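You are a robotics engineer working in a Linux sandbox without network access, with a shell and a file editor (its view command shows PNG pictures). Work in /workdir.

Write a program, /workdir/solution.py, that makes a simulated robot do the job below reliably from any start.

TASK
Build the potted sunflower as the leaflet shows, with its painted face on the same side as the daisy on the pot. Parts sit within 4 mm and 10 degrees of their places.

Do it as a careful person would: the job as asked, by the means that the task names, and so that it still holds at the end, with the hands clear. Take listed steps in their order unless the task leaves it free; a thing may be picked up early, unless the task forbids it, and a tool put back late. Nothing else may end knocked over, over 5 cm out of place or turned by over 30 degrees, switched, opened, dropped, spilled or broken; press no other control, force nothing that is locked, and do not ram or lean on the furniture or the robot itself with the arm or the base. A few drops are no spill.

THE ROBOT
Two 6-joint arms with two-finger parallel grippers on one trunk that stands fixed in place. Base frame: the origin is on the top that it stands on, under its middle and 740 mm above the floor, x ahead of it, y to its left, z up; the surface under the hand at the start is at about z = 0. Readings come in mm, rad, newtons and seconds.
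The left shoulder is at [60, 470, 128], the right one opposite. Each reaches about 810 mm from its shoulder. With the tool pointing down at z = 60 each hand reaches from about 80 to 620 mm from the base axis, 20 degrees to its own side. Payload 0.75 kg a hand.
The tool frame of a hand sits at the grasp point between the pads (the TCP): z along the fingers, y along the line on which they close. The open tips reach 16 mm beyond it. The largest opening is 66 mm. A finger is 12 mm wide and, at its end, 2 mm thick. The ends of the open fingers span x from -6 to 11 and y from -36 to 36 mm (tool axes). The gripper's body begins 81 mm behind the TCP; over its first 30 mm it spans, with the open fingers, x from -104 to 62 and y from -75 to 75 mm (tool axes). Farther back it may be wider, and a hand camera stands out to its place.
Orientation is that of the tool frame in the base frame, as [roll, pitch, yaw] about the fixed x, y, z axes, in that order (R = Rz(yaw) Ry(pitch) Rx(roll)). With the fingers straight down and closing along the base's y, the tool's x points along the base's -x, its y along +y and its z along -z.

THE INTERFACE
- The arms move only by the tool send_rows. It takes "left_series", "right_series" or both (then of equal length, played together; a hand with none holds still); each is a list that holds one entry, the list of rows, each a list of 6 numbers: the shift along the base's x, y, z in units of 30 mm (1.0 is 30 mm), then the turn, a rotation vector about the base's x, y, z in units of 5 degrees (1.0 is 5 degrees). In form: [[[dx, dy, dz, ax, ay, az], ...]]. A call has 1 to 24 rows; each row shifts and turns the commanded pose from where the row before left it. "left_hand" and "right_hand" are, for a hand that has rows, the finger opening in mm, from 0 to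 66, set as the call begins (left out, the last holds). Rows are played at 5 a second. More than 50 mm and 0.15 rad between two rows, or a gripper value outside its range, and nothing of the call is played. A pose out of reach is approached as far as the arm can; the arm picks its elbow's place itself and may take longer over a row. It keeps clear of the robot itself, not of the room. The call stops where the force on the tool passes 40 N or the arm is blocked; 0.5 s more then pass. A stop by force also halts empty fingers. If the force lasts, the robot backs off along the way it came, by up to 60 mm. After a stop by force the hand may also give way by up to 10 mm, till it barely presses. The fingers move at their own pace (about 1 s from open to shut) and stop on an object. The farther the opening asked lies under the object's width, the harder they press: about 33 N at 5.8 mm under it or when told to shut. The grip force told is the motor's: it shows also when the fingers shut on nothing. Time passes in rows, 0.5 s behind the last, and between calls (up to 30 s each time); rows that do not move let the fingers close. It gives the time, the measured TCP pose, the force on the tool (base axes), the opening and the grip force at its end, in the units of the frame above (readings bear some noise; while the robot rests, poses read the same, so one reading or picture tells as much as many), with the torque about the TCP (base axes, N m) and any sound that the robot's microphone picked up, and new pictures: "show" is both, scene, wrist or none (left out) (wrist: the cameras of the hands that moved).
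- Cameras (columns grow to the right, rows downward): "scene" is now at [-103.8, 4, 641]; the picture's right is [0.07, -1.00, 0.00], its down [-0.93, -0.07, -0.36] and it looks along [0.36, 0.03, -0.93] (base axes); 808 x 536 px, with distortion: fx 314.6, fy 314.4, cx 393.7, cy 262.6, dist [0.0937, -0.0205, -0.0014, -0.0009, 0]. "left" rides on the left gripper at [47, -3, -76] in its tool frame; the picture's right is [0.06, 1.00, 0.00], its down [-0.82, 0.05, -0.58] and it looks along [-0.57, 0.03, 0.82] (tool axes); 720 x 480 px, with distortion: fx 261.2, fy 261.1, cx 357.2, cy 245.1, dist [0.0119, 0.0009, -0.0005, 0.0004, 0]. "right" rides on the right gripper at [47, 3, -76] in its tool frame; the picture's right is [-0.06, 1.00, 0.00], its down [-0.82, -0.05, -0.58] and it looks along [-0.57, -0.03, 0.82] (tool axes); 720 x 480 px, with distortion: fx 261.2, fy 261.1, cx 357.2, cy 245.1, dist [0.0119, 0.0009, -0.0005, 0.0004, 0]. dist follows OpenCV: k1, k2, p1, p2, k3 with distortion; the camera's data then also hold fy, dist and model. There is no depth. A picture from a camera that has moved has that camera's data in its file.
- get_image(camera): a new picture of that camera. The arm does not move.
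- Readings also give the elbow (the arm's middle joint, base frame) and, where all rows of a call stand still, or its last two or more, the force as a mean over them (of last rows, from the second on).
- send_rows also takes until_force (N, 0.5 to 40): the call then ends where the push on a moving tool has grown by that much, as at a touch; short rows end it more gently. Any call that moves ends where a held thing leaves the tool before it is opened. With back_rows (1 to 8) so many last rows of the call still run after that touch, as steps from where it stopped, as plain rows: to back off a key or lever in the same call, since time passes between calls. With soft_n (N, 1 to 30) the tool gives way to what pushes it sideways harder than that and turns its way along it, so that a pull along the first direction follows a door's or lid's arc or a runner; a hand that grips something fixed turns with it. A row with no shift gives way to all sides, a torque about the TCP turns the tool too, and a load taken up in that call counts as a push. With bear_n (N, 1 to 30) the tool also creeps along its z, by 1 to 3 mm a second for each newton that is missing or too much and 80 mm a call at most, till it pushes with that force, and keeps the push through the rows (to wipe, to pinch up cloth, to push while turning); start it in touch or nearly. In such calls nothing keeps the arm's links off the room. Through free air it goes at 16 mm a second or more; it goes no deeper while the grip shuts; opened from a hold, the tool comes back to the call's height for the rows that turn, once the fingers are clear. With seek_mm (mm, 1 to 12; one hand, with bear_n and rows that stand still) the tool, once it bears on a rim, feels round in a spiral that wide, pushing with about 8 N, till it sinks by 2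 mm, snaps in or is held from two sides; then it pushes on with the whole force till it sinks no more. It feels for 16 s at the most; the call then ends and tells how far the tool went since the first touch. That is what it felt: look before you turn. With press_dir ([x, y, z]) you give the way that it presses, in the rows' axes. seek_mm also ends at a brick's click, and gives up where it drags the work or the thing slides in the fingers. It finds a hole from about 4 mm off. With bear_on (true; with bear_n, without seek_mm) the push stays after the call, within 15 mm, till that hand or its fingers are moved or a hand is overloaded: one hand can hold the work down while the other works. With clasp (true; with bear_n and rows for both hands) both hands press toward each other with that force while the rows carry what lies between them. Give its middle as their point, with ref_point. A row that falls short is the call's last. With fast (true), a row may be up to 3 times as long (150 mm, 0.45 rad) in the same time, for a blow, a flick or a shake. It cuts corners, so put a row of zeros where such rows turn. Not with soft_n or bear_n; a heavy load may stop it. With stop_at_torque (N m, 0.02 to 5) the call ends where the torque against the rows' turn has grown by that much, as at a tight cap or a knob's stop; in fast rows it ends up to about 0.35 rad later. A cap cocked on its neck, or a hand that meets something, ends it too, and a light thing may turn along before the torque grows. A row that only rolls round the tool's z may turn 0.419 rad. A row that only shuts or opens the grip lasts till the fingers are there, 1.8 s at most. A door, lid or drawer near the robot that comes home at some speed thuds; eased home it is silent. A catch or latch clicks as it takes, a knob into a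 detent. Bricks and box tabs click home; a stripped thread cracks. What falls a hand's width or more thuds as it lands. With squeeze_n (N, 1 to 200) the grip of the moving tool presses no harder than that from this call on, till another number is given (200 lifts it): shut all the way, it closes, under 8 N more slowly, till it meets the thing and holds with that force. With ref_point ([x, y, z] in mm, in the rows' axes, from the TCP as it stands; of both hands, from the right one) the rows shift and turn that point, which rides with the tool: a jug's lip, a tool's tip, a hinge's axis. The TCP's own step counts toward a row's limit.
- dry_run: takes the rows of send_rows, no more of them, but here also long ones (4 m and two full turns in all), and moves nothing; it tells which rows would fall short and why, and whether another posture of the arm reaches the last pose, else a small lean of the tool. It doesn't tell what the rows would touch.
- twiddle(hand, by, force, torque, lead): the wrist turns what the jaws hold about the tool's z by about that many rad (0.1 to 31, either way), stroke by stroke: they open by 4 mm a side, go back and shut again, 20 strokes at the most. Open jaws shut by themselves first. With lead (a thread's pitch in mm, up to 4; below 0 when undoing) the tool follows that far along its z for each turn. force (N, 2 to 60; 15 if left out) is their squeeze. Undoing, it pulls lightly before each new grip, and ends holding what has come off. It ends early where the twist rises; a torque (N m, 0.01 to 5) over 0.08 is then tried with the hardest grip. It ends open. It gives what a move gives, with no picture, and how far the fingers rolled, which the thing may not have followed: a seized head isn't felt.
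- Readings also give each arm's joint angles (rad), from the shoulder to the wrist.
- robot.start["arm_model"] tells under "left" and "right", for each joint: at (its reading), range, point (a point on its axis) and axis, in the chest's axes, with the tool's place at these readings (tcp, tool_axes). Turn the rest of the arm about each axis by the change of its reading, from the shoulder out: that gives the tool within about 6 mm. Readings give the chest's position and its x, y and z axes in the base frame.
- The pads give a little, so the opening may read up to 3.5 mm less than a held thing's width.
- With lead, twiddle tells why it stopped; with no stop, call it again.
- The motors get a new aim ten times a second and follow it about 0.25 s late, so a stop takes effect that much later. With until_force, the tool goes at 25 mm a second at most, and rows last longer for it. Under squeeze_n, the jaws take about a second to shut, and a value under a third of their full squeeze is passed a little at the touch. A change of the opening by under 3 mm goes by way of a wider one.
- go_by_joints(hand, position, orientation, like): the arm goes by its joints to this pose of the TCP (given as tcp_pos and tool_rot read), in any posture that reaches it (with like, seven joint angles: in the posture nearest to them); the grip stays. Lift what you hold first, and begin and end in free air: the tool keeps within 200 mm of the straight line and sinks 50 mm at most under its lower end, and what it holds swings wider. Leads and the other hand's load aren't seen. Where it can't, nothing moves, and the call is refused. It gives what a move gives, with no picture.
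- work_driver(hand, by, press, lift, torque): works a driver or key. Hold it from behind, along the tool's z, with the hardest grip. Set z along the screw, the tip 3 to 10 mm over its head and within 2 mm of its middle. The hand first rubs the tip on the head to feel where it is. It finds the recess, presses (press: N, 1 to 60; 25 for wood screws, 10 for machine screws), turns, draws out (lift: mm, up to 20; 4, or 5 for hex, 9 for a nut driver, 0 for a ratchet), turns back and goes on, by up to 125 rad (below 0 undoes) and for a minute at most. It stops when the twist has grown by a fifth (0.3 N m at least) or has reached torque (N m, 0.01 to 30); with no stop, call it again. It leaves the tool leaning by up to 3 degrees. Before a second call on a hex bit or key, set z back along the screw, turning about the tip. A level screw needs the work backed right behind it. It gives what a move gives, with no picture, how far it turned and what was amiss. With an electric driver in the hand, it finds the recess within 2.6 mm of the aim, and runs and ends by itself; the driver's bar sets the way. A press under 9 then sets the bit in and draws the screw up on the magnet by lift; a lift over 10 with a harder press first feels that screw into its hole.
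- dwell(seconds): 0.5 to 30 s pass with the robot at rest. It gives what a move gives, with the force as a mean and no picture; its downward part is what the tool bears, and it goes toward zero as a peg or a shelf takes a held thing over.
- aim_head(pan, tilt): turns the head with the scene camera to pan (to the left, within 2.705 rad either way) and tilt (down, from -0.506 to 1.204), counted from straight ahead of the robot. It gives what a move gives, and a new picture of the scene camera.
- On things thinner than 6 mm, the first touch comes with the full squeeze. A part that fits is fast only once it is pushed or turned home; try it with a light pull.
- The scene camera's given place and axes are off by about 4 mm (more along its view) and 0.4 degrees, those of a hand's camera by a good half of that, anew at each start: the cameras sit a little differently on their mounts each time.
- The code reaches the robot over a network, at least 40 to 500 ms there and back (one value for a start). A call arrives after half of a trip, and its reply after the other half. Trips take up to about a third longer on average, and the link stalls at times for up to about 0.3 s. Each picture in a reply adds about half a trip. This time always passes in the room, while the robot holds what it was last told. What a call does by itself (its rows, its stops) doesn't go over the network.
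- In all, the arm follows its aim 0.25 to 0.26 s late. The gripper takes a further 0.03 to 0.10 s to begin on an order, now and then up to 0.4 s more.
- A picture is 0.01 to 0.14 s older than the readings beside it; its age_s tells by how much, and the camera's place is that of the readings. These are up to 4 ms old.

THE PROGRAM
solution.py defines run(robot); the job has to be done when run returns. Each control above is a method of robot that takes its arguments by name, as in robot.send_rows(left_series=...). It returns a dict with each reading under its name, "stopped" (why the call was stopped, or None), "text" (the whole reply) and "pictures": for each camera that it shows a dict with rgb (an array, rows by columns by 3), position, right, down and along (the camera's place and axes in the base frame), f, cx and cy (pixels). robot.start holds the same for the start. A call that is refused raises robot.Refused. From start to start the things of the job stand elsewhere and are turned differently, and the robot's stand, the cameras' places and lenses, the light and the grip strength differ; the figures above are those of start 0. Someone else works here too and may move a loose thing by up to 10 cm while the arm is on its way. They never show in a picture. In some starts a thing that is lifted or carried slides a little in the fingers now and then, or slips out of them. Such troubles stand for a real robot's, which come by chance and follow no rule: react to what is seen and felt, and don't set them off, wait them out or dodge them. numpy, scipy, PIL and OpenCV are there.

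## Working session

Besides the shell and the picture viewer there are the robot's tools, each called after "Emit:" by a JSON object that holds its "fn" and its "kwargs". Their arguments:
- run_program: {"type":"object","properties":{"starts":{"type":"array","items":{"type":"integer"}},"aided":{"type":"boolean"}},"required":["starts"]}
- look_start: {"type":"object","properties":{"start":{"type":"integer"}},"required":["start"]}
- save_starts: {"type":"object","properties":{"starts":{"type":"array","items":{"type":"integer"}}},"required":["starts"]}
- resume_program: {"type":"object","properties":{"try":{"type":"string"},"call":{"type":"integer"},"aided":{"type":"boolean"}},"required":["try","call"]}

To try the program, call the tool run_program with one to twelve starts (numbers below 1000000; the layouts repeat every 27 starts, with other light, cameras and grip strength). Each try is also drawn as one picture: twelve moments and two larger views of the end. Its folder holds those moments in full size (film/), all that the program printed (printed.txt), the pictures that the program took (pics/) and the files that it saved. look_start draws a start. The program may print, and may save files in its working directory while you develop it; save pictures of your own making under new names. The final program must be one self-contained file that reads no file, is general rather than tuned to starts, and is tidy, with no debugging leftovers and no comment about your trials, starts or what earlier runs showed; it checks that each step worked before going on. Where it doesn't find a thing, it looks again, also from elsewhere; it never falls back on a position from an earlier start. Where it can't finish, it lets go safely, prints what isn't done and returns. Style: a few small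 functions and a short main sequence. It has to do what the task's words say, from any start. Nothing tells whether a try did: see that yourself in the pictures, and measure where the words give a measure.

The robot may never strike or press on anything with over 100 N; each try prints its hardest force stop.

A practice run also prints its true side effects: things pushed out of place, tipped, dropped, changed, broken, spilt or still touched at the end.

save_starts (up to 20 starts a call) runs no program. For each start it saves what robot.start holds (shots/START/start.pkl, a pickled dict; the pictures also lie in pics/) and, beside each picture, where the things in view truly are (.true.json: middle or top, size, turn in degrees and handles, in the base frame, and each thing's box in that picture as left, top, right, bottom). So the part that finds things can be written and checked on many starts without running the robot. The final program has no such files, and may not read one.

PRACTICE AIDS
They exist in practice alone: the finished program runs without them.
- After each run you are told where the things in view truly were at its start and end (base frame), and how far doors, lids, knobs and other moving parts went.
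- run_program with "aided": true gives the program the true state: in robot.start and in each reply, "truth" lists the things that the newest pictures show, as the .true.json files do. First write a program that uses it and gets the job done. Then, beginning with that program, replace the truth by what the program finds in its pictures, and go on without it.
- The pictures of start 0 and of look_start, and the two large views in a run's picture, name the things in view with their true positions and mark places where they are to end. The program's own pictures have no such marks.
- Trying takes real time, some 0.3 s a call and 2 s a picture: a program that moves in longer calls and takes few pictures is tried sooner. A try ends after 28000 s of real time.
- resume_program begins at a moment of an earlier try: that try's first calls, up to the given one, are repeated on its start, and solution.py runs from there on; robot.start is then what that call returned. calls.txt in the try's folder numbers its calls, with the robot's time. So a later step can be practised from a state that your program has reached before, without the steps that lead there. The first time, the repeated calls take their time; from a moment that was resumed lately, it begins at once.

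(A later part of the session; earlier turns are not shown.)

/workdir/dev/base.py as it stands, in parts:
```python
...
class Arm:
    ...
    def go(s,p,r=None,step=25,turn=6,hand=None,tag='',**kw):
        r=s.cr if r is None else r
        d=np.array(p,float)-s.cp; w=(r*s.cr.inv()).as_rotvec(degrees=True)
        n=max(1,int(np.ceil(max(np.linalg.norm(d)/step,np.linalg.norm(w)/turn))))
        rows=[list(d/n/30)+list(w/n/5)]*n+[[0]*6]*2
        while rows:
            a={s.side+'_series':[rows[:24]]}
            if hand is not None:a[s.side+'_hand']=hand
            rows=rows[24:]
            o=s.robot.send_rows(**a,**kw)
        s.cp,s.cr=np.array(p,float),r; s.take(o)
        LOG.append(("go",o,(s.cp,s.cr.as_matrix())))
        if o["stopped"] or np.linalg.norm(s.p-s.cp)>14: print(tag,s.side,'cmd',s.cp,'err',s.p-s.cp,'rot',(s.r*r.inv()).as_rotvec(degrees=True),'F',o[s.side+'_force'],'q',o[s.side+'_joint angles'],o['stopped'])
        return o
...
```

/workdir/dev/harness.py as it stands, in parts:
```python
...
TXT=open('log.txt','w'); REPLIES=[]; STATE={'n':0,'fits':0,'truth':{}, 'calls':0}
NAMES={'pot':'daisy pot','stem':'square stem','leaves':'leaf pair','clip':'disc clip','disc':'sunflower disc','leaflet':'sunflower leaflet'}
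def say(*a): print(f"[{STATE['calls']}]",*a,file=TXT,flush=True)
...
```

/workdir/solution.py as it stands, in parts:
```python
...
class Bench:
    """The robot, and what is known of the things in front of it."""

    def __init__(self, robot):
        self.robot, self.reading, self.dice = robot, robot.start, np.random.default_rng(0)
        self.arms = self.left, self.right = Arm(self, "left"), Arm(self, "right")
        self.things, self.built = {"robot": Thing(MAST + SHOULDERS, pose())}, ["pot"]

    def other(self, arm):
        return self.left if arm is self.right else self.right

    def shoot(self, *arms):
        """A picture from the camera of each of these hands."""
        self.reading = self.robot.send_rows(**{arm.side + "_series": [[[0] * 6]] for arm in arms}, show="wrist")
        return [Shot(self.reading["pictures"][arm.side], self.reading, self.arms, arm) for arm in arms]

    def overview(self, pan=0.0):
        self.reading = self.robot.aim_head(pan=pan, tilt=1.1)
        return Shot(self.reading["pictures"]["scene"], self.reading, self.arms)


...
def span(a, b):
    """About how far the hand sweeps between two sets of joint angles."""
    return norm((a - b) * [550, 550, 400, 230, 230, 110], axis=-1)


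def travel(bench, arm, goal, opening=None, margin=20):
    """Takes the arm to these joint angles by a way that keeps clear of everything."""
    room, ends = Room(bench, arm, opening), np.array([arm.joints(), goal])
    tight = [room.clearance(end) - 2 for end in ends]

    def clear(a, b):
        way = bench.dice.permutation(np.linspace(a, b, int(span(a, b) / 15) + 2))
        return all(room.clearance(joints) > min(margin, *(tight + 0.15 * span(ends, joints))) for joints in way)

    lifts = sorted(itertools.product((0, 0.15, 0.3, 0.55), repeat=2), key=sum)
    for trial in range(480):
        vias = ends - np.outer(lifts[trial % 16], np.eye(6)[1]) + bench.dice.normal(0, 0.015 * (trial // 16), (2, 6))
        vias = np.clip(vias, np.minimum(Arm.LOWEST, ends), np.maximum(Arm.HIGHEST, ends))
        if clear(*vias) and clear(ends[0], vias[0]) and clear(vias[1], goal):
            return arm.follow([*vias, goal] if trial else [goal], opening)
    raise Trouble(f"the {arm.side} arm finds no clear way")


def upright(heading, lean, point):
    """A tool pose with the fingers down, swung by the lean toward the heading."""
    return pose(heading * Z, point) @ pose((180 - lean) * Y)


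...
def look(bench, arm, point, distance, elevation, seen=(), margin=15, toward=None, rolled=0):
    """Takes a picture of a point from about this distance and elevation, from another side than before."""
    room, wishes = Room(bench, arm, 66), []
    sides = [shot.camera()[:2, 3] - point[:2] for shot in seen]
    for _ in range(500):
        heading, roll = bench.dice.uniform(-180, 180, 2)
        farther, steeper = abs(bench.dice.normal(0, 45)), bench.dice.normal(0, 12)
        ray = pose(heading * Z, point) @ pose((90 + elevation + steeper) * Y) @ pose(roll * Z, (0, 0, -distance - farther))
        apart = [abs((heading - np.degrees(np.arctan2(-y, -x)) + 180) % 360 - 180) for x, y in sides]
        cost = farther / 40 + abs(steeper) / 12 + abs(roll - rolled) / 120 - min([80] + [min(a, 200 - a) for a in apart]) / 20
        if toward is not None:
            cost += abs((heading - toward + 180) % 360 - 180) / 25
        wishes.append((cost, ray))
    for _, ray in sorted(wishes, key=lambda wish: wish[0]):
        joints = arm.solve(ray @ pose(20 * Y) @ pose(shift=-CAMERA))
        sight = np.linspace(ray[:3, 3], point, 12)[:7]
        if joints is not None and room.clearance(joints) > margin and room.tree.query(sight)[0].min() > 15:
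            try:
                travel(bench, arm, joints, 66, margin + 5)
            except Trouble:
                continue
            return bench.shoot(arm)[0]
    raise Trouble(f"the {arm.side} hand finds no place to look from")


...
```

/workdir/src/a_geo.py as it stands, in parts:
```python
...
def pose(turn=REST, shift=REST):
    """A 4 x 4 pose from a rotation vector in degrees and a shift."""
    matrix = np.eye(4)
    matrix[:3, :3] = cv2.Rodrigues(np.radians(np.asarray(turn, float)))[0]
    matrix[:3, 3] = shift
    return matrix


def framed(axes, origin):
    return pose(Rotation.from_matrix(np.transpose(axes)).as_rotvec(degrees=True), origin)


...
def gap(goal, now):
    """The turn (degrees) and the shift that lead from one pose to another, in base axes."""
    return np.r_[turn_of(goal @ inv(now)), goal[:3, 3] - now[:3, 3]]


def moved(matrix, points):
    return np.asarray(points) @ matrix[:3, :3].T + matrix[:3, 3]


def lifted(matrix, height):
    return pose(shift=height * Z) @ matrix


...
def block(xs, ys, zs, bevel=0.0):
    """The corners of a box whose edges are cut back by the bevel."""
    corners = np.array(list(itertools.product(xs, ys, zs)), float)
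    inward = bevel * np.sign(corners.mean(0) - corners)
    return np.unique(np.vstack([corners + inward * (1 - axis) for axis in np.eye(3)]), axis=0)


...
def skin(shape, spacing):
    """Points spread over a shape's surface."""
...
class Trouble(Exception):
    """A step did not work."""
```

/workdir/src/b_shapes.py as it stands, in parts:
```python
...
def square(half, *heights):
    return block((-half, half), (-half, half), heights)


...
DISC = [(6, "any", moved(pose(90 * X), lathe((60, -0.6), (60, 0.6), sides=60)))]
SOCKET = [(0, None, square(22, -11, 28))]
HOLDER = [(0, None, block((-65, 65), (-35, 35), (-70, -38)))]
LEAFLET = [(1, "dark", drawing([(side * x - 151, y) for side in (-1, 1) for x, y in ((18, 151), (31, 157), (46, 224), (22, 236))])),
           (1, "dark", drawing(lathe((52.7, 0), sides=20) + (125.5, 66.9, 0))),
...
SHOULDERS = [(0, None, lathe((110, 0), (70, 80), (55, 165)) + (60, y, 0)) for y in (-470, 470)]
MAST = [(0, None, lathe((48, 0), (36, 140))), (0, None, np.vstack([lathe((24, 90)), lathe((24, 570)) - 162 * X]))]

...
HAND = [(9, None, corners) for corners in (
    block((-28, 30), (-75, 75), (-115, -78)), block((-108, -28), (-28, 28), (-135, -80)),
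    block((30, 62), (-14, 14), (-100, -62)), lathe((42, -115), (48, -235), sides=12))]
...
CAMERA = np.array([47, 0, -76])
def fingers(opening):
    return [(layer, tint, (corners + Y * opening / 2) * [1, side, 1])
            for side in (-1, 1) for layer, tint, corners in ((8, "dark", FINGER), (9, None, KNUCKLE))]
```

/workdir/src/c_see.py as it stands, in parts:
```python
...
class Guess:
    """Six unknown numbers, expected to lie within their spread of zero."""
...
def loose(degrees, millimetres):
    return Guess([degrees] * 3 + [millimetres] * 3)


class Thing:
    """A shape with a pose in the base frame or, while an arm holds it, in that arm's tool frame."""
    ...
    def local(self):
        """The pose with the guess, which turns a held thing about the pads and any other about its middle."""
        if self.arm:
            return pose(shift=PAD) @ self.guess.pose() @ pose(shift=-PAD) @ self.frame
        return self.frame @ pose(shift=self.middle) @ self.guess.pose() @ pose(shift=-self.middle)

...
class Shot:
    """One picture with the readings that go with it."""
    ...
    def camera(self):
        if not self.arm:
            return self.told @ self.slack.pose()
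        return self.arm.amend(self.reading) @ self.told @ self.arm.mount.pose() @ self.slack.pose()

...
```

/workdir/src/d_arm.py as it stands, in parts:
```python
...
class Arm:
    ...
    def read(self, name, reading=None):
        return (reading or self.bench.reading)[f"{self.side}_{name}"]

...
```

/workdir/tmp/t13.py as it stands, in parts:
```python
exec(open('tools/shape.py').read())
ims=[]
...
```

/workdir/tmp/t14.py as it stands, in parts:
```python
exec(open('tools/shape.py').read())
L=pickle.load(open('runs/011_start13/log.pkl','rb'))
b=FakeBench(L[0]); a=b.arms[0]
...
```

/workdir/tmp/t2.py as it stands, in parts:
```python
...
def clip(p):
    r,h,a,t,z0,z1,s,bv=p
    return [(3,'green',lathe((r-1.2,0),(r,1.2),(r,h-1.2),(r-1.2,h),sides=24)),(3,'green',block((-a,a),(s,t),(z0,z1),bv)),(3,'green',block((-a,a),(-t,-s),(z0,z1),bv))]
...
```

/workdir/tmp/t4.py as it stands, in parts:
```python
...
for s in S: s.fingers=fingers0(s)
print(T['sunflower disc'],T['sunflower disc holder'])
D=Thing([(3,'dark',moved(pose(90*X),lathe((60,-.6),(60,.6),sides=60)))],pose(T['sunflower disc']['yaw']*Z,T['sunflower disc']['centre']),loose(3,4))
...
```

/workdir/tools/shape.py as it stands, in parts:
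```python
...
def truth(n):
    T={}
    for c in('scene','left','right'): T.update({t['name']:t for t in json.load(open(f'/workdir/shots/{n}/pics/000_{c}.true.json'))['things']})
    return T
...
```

View /workdir/tmp/m.png

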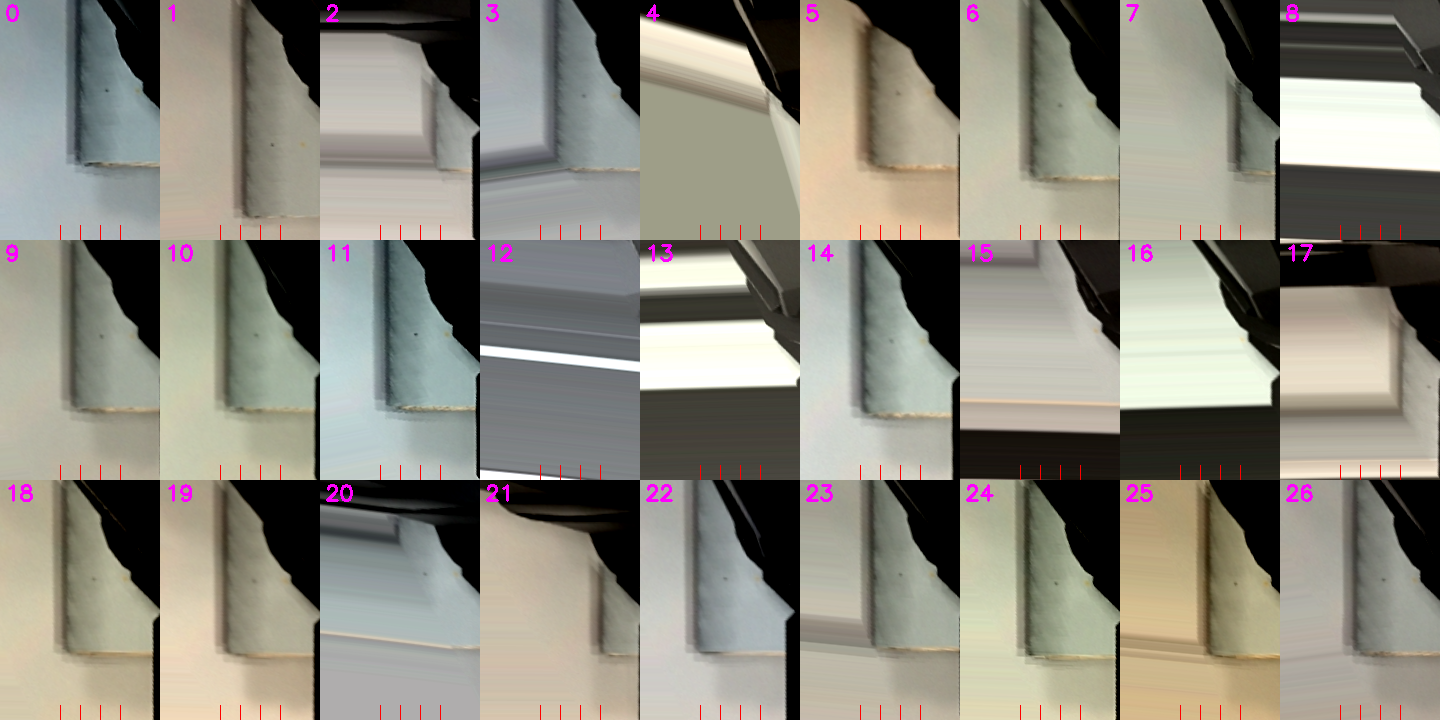

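```bash
cd /workdir; cat > tmp/t15.py <<'E'
exec(open('tools/shape.py').read())
import re
L=pickle.load(open('runs/011_start13/log.pkl','rb'))
keys=collections.Counter()
for i,r in enumerate(L):
    for line in r.get('text','').split('\n'): keys[re.sub(r'[-\d.]+','',line)[:110]]+=1
for k,v in keys.items(): print(v,k)
print(set(k for r in L for k in r))
for n in range(27):
    T=truth(n); b=T.get('flower parts board'); s=T['square stem']; h=T['sunflower disc holder']; d=T['sunflower disc']
    F=pose(b['yaw']*Z,b['centre']); H=pose(h['yaw']*Z,h['centre'])
    print(n,b['size'],b['yaw'],s['yaw'],moved(inv(F),s['centre']),'|',h['size'],h['yaw'],d['yaw'],d['tilt'],moved(inv(H),d['centre']),d['centre'],'pot',T['daisy pot']['centre'][:2],T['daisy pot']['yaw'])
print(truth(0)['sunflower disc'])
E
python tmp/t15.py; cat runs/011_start13/printed.txt | tail -5
```

```text
421 t: 
421 left_tcp_pos: [, , ]
421 left_tool_rot: [, , ]
421 left_force: [, , ]
421 left_moment: [, , ]
421 left_grip_width: 
421 left_finger_force: 
421 left_joint angles: [, , , , , , ]
421 left_elbow: [, , ]
421 right_tcp_pos: [, , ]
421 right_tool_rot: [, , ]
421 right_force: [, , ]
421 right_moment: [, , ]
421 right_grip_width: 
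421 right_finger_force: 
421 right_joint angles: [, , , , , , ]
421 right_elbow: [, , ]
421 chest position: [, , ]
421 chest axes: [[, , ], [, , ], [, , ]]
421 head pan, tilt: [, ]
114 left_mean force: [, , ]
114 right_mean force: [, , ]
84 left joints allow a turn about the tool's z of: [, ]
337 right joints allow a turn about the tool's z of: [, ]
3 left hand out of reach, approached as far as the arm can: row  (row : the arm can't take that pose from this p
318 stops so far: , the hardest at  N
1 stopped in row  (left hand): the force on the tool passed its limit at  N (the readings are from after the sto
21 the left upper arm leant on something, up to  N
212 hardest press of base, trunk or arm so far:  N
17 stopped in row  (left hand): the arm was blocked (upper arm on something outside); the commanded pose is now t
1 stopped in row  (left hand): the arm was blocked; the commanded pose is now the measured one
{'left_force', 'right_grip_width', 'chest position', 'the left upper arm leant on something, up to 60 N', 'right_joint angles', "left joints allow a turn about the tool's z of", 'right_elbow', 'the left upper arm leant on something, up to 49 N', 'stopped in row 6 (left hand)', 'head pan, tilt', 'right_moment', 'the left upper arm leant on something, up to 23 N', 'pictures', 'the left upper arm leant on something, up to 44 N', 'right_finger_force', 'the left upper arm leant on something, up to 41 N', 'truth', 'the left upper arm leant on something, up to 31 N', 'left_elbow', 'stopped in row 19 (left hand)', 'left_tool_rot', 'stopped in row 10 (left hand)', 'stopped', 'left_joint angles', 'left_moment', 'arm_model', 'the left upper arm leant on something, up to 43 N', 'hardest press of base, trunk or arm so far', 'the left upper arm leant on something, up to 47 N',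 'the left upper arm leant on something, up to 48 N', 'left hand out of reach, approached as far as the arm can', 'chest axes', 'right_force', 'the left upper arm leant on something, up to 38 N', 'left_tcp_pos', "right joints allow a turn about the tool's z of", 'stopped in row 4 (left hand)', 'right_tool_rot', 't', 'left_finger_force', 'left_mean force', 'the left upper arm leant on something, up to 37 N', 'stopped in row 5 (left hand)', 'the left upper arm leant on something, up to 20 N', 'text', 'right_mean force', 'stopped in row 16 (left hand)', 'left_grip_width', 'the left upper arm leant on something, up to 55 N', 'the left upper arm leant on something, up to 69 N', 'right_tcp_pos', 'stopped in row 3 (left hand)', 'stops so far'}
0 [200.0, 190.0, 39.0] -90.0 -90.0 [-55.  50.  66.] | [130.0, 70.0, 32.0] -67.0 -67.0 93 [ 0.14 -2.23 54.  ] [163.0, 242.0, 70.0] pot [147.0, 35.0] -111.0
1 [200.0, 190.0, 39.0] -80.0 -80.0 [-54.11  50.16  66.  ] | [130.0, 70.0, 32.0] -76.0 -76.0 93 [ 0.24 -3.15 54.  ] [114.0, 277.0, 70.0] pot [124.0, 54.0] -83.0
  File "solution.py", line 493, in send
    raise Trouble(f"the {self.side} arm was stopped: {self.bench.reading['stopped']}")
<run_path>.Trouble: the left arm was stopped: stopped in row 19 (left hand): the arm was blocked (upper arm on something outside); the commanded pose is now the measured one

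calls 420 cpu 176Traceback (most recent call last):
  File "/workdir/tmp/t15.py", line 10, in <module>
    T=truth(n); b=T.get('flower parts board'); s=T['square stem']; h=T['sunflower disc holder']; d=T['sunflower disc']
                                                                     ~^^^^^^^^^^^^^^^^^^^^^^^^^
KeyError: 'sunflower disc holder'
```

```bash
cd /workdir; cat > tmp/t15.py <<'E'
exec(open('tools/shape.py').read())
for n in range(27):
    T=truth(n); b=T.get('flower parts board'); s=T['square stem']; h=T.get('sunflower disc holder'); d=T['sunflower disc']
    F=pose(b['yaw']*Z,b['centre'])
    print(n,b['size'],b['yaw'],s['yaw'],moved(inv(F),s['centre']).round(),'|',h and h['yaw'],d['yaw'],d['tilt'],h and moved(inv(pose(h['yaw']*Z,h['centre'])),d['centre']).round(),d['centre'],'pot',T['daisy pot']['centre'][:2],T['daisy pot']['yaw'])
print(truth(0)['sunflower disc'])
E
python tmp/t15.py
```

```text
0 [200.0, 190.0, 39.0] -90.0 -90.0 [-55.  50.  66.] | -67.0 -67.0 93 [ 0. -2. 54.] [163.0, 242.0, 70.0] pot [147.0, 35.0] -111.0
1 [200.0, 190.0, 39.0] -80.0 -80.0 [-54.  50.  66.] | -76.0 -76.0 93 [ 0. -3. 54.] [114.0, 277.0, 70.0] pot [124.0, 54.0] -83.0
2 [200.0, 190.0, 39.0] -92.0 -92.0 [-56.  50.  66.] | None -75.0 93 None [171.0, 165.0, 70.0] pot [145.0, 10.0] -71.0
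3 [200.0, 190.0, 39.0] -91.0 -91.0 [-55.  50.  66.] | -105.0 -105.0 93 [ 1. -2. 54.] [122.0, 286.0, 70.0] pot [148.0, 64.0] -79.0
4 [200.0, 190.0, 39.0] -82.0 -82.0 [-56.  50.  66.] | -109.0 -109.0 93 [ 0. -3. 54.] [189.0, 208.0, 70.0] pot [144.0, 3.0] 0.0
5 [200.0, 190.0, 39.0] -90.0 -90.0 [-55.  51.  66.] | -59.0 -59.0 93 [ 1. -3. 54.] [124.0, 256.0, 70.0] pot [157.0, 64.0] -22.0
6 [200.0, 190.0, 39.0] -90.0 -90.0 [-55.  50.  66.] | -84.0 -84.0 93 [-0. -3. 54.] [175.0, 227.0, 70.0] pot [163.0, 38.0] 38.0
7 [200.0, 190.0, 39.0] -90.0 -90.0 [-55.  50.  66.] | -99.0 -99.0 93 [ 0. -2. 54.] [194.0, 200.0, 70.0] pot [180.0, 7.0] 159.0
8 [200.0, 190.0, 39.0] -90.0 -90.0 [-55.  50.  66.] | -82.0 -82.0 93 [-0. -2. 54.] [122.0, 254.0, 70.0] pot [186.0, 76.0] -88.0
9 [200.0, 190.0, 39.0] -86.0 -86.0 [-55.  50.  66.] | -98.0 -98.0 93 [ 0. -3. 54.] [161.0, 215.0, 70.0] pot [168.0, 57.0] -101.0
10 [200.0, 190.0, 39.0] -90.0 -90.0 [-55.  50.  66.] | -111.0 -111.0 93 [-0. -2. 54.] [164.0, 253.0, 70.0] pot [140.0, 60.0] 142.0
11 [200.0, 190.0, 39.0] -92.0 -92.0 [-56.  50.  66.] | -73.0 -73.0 93 [ 0. -2. 54.] [185.0, 272.0, 70.0] pot [166.0, 50.0] 23.0
12 [200.0, 190.0, 39.0] -90.0 -90.0 [-55.  50.  66.] | -115.0 -115.0 93 [-0. -2. 54.] [170.0, 223.0, 70.0] pot [146.0, 58.0] 146.0
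13 [200.0, 190.0, 39.0] -89.0 -89.0 [-54.  51.  66.] | -122.0 -122.0 93 [ 0. -2. 54.] [154.0, 258.0, 70.0] pot [164.0, 26.0] -76.0
14 [200.0, 190.0, 39.0] -93.0 -93.0 [-56.  49.  66.] | -69.0 -69.0 93 [ 0. -2. 54.] [190.0, 258.0, 70.0] pot [163.0, 46.0] -115.0
15 [200.0, 190.0, 39.0] -93.0 -93.0 [-55.  50.  66.] | -82.0 -82.0 93 [ 1. -2. 54.] [209.0, 224.0, 70.0] pot [152.0, 24.0] 168.0
16 [200.0, 190.0, 39.0] -89.0 -89.0 [-54.  51.  66.] | -124.0 -124.0 93 [ 0. -2. 54.] [164.0, 226.0, 70.0] pot [169.0, 51.0] -147.0Traceback (most recent call last):
  File "/workdir/tmp/t15.py", line 4, in <module>
    F=pose(b['yaw']*Z,b['centre'])
           ~^^^^^^^
TypeError: 'NoneType' object is not subscriptable
```

```bash
cd /workdir
python - <<'E'
import re
p='/workdir/src/b_shapes.py'; s=open(p).read()
s=s.replace('''SOCKET = [(0, None, square(22, -11, 28))]
HOLDER = [(0, None, block((-65, 65), (-35, 35), (-70, -38)))]
''','''BOARD = [(0, None, square(22, 9, 39)), (0, None, block((-145, 45), (-155, 45), (0, 9)))]
HOLDER = [(0, None, block((-65, 65), (-35, 35), (0, 32)))]
''')
s=s.replace('''MAST = [''','''WALLS = np.array([680, 600])      # the walls stand beyond these x and y
MAST = [''')
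open(p,'w').write(s)
E
cat > src/d_arm.py <<'E'


# ---------------------------------------------------------------- the arms

class Arm:
    """One arm: its kinematics, the errors of its readings and its plain motions."""
    JOINTS = [0, 1, 3, 4, 5, 6]
    LOWEST = np.array([-2.2, -0.9, 0.5, -2.6, 0.3, -2.9])
    HIGHEST = np.array([2.2, 1.1, 2.85, 2.6, 2.1, 2.9])

    def __init__(self, bench, side):
        start = bench.robot.start
        model, chest = start["arm_model"][side], np.array(start["chest position"])
        self.bench, self.side = bench, side
        self.zero, axes, points = (np.array(model[key])[self.JOINTS] for key in ("at", "axis", "point"))
        self.axes, self.points = axes / norm(axes, axis=1)[:, None], points + chest
        self.home = framed(model["tool_axes"], model["tcp"] + chest)
        self.offsets, self.mount = Guess([1.2, 1.2, 1.2, 3, 3, 3]), loose(0.3, 2.5)
        self.command = self.joints()

    def read(self, name, reading=None):
        return (reading or self.bench.reading)[f"{self.side}_{name}"]

    def joints(self, reading=None):
        return np.array(self.read("joint angles", reading))[self.JOINTS]

    def links(self, joints):
        """How each link has moved from where the arm model gives it."""
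        result = [np.eye(4)]
        for axis, point, angle in zip(self.axes, self.points, np.degrees(joints - self.zero)):
            step = pose(axis * angle)
            step[:3, 3] = point - step[:3, :3] @ point
            result.append(result[-1] @ step)
        return np.array(result[1:])

    def forward(self, joints):
        """The tool's pose as the motors tell it."""
        return self.links(joints)[-1] @ self.home

    def true(self, joints):
        return self.forward(joints + np.radians(self.offsets.value))

    def amend(self, reading=None):
        """Turns a pose as it is read into the true one."""
        joints = self.joints(reading)
        return self.true(joints) @ inv(self.forward(joints))

    def tool(self, reading=None):
        turn = Rotation.from_euler("xyz", self.read("tool_rot", reading)).as_rotvec(degrees=True)
        return self.amend(reading) @ pose(turn, self.read("tcp_pos", reading))

    def pivots(self, joints):
        """The true tool pose, and each joint's axis and a point on it."""
        links = self.links(joints + np.radians(self.offsets.value))
        axes, points = (np.einsum("nij,nj->ni", links[:, :3, :3], vectors) for vectors in (self.axes, self.points))
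        return links[-1] @ self.home, axes, points + links[:, :3, 3]

    def toward(self, goal, joints, now=None):
        """The change of the joints that takes the tool to a pose nearby."""
        tool, axes, points = self.pivots(joints)
        slopes = np.c_[np.degrees(axes), np.cross(axes, tool[:3, 3] - points)]
        return np.linalg.solve(slopes @ slopes.T + np.eye(6), slopes @ gap(goal, tool if now is None else now))

    def solve(self, goal, near=None):
        """Joint angles that bring the tool to a pose, or None."""
        reach = moved(goal, -200 * Z) - self.points[1]
        if norm(reach) > 605:
            return None
        joints = np.array([np.arctan2(reach[1], reach[0]) * self.axes[0, 2], 0, 1.5, 0, 1.5, 0]) if near is None else near
        for _ in range(25):
            step = self.toward(goal, joints)
            joints = joints + step / max(1, 1.5 * abs(step).max())
            if abs(step).max() < 1e-3:
                if near is None:
                    joints = joints * [1, 1, 1, 1, -1, 1] + [0, 0, 0, np.pi, 0, np.pi] if joints[4] < 0 else joints
                    joints = (joints + np.pi) % (2 * np.pi) - np.pi
                return joints if np.all((joints > self.LOWEST) & (joints < self.HIGHEST)) else None
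        return None

    def send(self, commands, opening=None):
        """Plays commanded joint angles, a row for each."""
        poses = [self.forward(joints) for joints in [self.command, *commands]]
        rows = [(np.roll(gap(b, a), 3) / [30, 30, 30, 5, 5, 5]).tolist() for a, b in zip(poses, poses[1:])]
        grip = {} if opening is None else {self.side + "_hand": opening}
        for first in range(0, len(rows), 24):
            self.bench.call("send_rows", **{self.side + "_series": [rows[first:first + 24]]}, **grip)
        self.command = commands[-1]

    def grip(self, opening):
        self.send([self.command] * 6, opening)

    def follow(self, corners, opening=None, pace=40):
        """Goes through these joint angles, at so many mm a row."""
        commands = [self.command]
        for corner in corners:
            way = np.linspace(commands[-1], corner, 9)
            poses = [self.forward(joints) for joints in way]
            steps = np.array([gap(b, a) for a, b in zip(poses, poses[1:])])
            rows = 8 * max(norm(steps[:, 3:], axis=1).max(), 5 * norm(steps[:, :3], axis=1).max()) / pace
            commands += [*np.linspace(way[0], corner, int(rows) + 2)[1:], corner]
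        self.send(commands[1:], opening)

    def glide(self, goal, stride, resistance=9):
        """Goes straight to a pose in strides, making up for the lag; False if something pushes back."""
        last = self.tool()
        way, calm = gap(goal, last), np.array(self.read("force"))
        strides = int(max(norm(way[3:]), 3 * norm(way[:3])) / stride) + 1
        for _ in range(strides):
            ahead = pose(way[:3] / strides) @ last
            ahead[:3, 3] = last[:3, 3] + way[3:] / strides
            step = self.toward(ahead, self.joints(), last) + 0.5 * self.toward(last, self.joints(), self.tool())
            self.send([self.command + step])
            last = ahead
            if (calm - self.read("force")) @ way[3:] > resistance * norm(way[3:]):
                return False
        return True

    def settle(self, goal, across=0.9, along=1.8):
        """Creeps up on a pose; the joints stick and slip, so it stops as soon as it is near enough."""
        for tries in range(10):
            miss = gap(goal, self.tool()) / (1 + tries / 10)
            if norm(miss[3:5]) < across and abs(miss[5]) < along and norm(miss[:3]) < 1:
                return
            gain = np.clip(norm(miss[3:]) / 8, 0.45, 0.8)
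            self.send([self.command + gain * self.toward(goal, self.joints(), self.tool())])

    def relax(self):
        """Stops pressing."""
        self.send([self.joints()] * 2)
E
cat > src/e_plan.py <<'E'


# ---------------------------------------------------------------- moving among the things

FINGER_SKIN, HAND_SKIN = skin(fingers(0)[2:], 4), skin(HAND, 10)
LIMB_SKIN = skin([(0, None, block(*[(-40, 40)] * 3, bevel=20))], 18)


class Bench:
    """The robot, and what is known of the things in front of it."""

    def __init__(self, robot):
        self.robot, self.reading, self.dice = robot, robot.start, np.random.default_rng(0)
        self.arms = self.left, self.right = Arm(self, "left"), Arm(self, "right")
        self.things, self.built = {"robot": Thing(MAST + SHOULDERS, pose())}, []

    def other(self, arm):
        return self.left if arm is self.right else self.right

    def load(self, arm):
        return [thing for thing in self.things.values() if thing.arm is arm]

    def call(self, control, **arguments):
        """Calls the robot and keeps its readings; a call that is cut short is trouble."""
        try:
            self.reading = getattr(self.robot, control)(**arguments)
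        except self.robot.Refused as refusal:
            raise Trouble(f"a call was refused: {refusal}") from refusal
        if self.reading["stopped"] or "out of reach" in self.reading["text"]:
            for arm in self.arms:
                arm.command = arm.joints()
            raise Trouble(self.reading["stopped"] or "a pose was out of reach")

    def shoot(self, *arms):
        """A picture from the camera of each of these hands."""
        self.call("send_rows", **{arm.side + "_series": [[[0] * 6]] for arm in arms}, show="wrist")
        return [Shot(self.reading["pictures"][arm.side], self.reading, self.arms, arm) for arm in arms]

    def overview(self):
        self.call("aim_head", pan=0.0, tilt=1.1)
        return Shot(self.reading["pictures"]["scene"], self.reading, self.arms)


def hand_points(bench, arm, opening=None):
    """Points of an arm's load, fingers and hand, in its tool frame."""
    apart = Y * (arm.read("grip_width") if opening is None else opening) / 2
    return np.vstack([moved(thing.local(), thing.points()) for thing in bench.load(arm)]
                     + [(FINGER_SKIN + apart) * [1, side, 1] for side in (-1, 1)] + [HAND_SKIN])


def bulk(bench, arm, joints):
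    """Points of a whole arm at these joint angles."""
    tool, _, pivots = arm.pivots(joints)
    limbs = np.vstack([np.linspace(pivots[1], pivots[2], 6), np.linspace(pivots[2], pivots[4], 6)])
    return np.vstack([moved(tool, hand_points(bench, arm))] + [LIMB_SKIN + limb for limb in limbs])


class Room:
    """What one arm has to keep clear of: the things, and the other arm where it is and where it is bound."""

    def __init__(self, bench, arm, opening=None, without=(), bound=()):
        other, self.arm = bench.other(arm), arm
        things = [thing for thing in bench.things.values() if not thing.arm and thing not in without]
        self.tree = cKDTree(np.vstack([moved(thing.pose(), thing.points()) for thing in things]
                                      + [bulk(bench, other, joints) for joints in [other.joints(), *bound]]))
        self.hand = hand_points(bench, arm, opening)

    def clearance(self, joints, fine=1.0):
        """The arm's least distance from anything; that of the fingers and their load counts fine times."""
        tool, axes, (_, shoulder, elbow, _, wrist, _) = self.arm.pivots(joints)
        hand, body = moved(tool, self.hand), len(HAND_SKIN)
        nearest = np.minimum(self.tree.query(hand, distance_upper_bound=50)[0], hand[:, 2] + 3)
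        heel = elbow - 0.2 * np.cross(axes[1], elbow - shoulder)      # the back corner of the upper arm
        return min(fine * nearest[:-body].min(), nearest[-body:].min() - 6, 44,
                   self.tree.query(np.linspace(elbow, wrist, 8))[0].min() - 48,
                   norm(hand[::12, None] - np.linspace(shoulder, elbow, 6), axis=2).min() - 55,
                   (WALLS - hand[:, :2]).min(), 5 * (WALLS[1] - heel[1] - 38 * abs(axes[1, 1]) - 17),
                   (wrist - shoulder) @ np.cross(axes[1], Z) - 110)

    def rise(self, joints):
        """Joint angles straight above these, 15 mm apart, till the arm is clear or reaches no higher."""
        way, tool = [joints], self.arm.true(joints)
        while len(way) < 11 and (len(way) < 3 or self.clearance(way[-1]) < 17):
            joints = self.arm.solve(lifted(tool, 15 * len(way)), way[-1])
            if joints is None:
                break
            way.append(joints)
        return way

    def comfort(self, tool, headroom=30):
        """How much room the arm has, from things and from its joints' limits, on its way down to a pose."""
        joints, least = None, np.inf
        for height in np.linspace(0, headroom, 3):
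            joints = self.arm.solve(lifted(tool, height), joints)
            if joints is None or least < 0:
                return -1
            least = min(least, self.clearance(joints, 2.5), 3 + 80 * min(*(joints - Arm.LOWEST), *(Arm.HIGHEST - joints)))
        return least


def span(a, b):
    """About how far the hand sweeps between two sets of joint angles."""
    return norm((a - b) * [550, 550, 400, 230, 230, 110], axis=-1)


def route(bench, room, goal, margin, trials):
    """Joint angles that lead to the goal clear of everything, or None; ways are grown from both ends."""
    arm, ends = room.arm, np.array([room.arm.joints(), goal])
    tight, trees = [room.clearance(end) - 2 for end in ends], [[[end]] for end in ends]

    def clear(a, b):
        way = bench.dice.permutation(np.linspace(a, b, int(span(a, b) / 15) + 2))
        return all(room.clearance(joints) > min(margin, *(tight + 0.15 * span(ends, joints))) for joints in way)

    for trial in range(trials):
        own, others = trees[trial % 2], trees[1 - trial % 2]
        way = own[bench.dice.integers(len(own))]
        if trial:
            via = way[-1] + arm.toward(lifted(arm.true(way[-1]), bench.dice.uniform(0, 90)), way[-1])
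            way = way + [np.clip(bench.dice.normal(via, min(0.3, 0.01 * trial)), Arm.LOWEST, Arm.HIGHEST)]
            if not clear(*way[-2:]):
                continue
            own.append(way)
        for other in sorted(others, key=lambda other: span(other[-1], way[-1]))[:2]:
            if clear(way[-1], other[-1]):
                corners = other + way[::-1] if trial % 2 else way + other[::-1]
                for index in range(len(corners) - 2, 0, -1):
                    if clear(corners[index - 1], corners[index + 1]):
                        del corners[index]
                return corners[1:]
    return None


def travel(bench, arm, goal, opening=None):
    """Takes the arm to these joint angles."""
    room = Room(bench, arm, opening)
    corners = goal is not None and (route(bench, room, goal, 20, 300) or route(bench, room, goal, 10, 500))
    if not corners:
        raise Trouble(f"the {arm.side} arm finds no clear way")
    arm.follow(corners, opening)


def withdraw(bench, arm):
    """Lifts the hand straight out from among the things, gently at first if it holds something."""
    top = arm.true(Room(bench, arm).rise(arm.joints())[-1])
    if bench.load(arm) and not arm.glide(lifted(arm.tool(), 28), 6, 22):
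        raise Trouble(f"the {arm.side} hand is held down")
    arm.glide(top, 15, 22)


def upright(heading, lean, point):
    """A tool pose with the fingers down, swung by the lean toward the heading."""
    return pose(heading * Z, point) @ pose((180 - lean) * Y)


def park(bench, arm):
    """Takes the arm out of the way and out of the head's view of the things."""
    goal = arm.solve(upright(0, 0, (310, np.sign(arm.points[0, 1]) * 440, 290)))
    if span(goal, arm.joints()) > 60:
        travel(bench, arm, goal)


def look(bench, arm, point, distance, elevation, seen=(), margin=15, toward=None, rolled=0, bound=()):
    """Takes a picture of a point from about this distance and elevation, from another side than before."""
    room, wishes, ways = Room(bench, arm, 66, bound=bound), [], 0
    sides = [shot.camera()[:2, 3] - point[:2] for shot in seen]
    for _ in range(700):
        heading, roll = bench.dice.uniform(-180, 180, 2)
        farther, steeper = abs(bench.dice.normal(0, 55)), bench.dice.normal(0, 14)
        ray = pose(heading * Z, point) @ pose((90 + elevation + steeper) * Y) @ pose(roll * Z, (0, 0, -distance - farther))
        apart = [abs((heading - np.degrees(np.arctan2(-y, -x)) + 180) % 360 - 180) for x, y in sides]
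        cost = farther / 40 + abs(steeper) / 12 + abs(roll - rolled) / 120 - min([80] + [min(a, 200 - a) for a in apart]) / 20
        if toward is not None:
            cost += abs((heading - toward + 180) % 360 - 180) / 25
        wishes.append((cost, ray))
    for _, ray in sorted(wishes, key=lambda wish: wish[0]):
        joints = arm.solve(ray @ pose(20 * Y) @ pose(shift=-CAMERA))
        sight = np.linspace(ray[:3, 3], point, 12)[:7]
        if ways < 8 and joints is not None and room.clearance(joints) > margin and room.tree.query(sight)[0].min() > 15:
            corners, ways = route(bench, room, joints, margin + 5, 80), ways + 1
            if corners:
                arm.follow(corners, 66)
                return bench.shoot(arm)[0]
    raise Trouble(f"the {arm.side} hand finds no place to look from")
E
```

```text
(no output)
```

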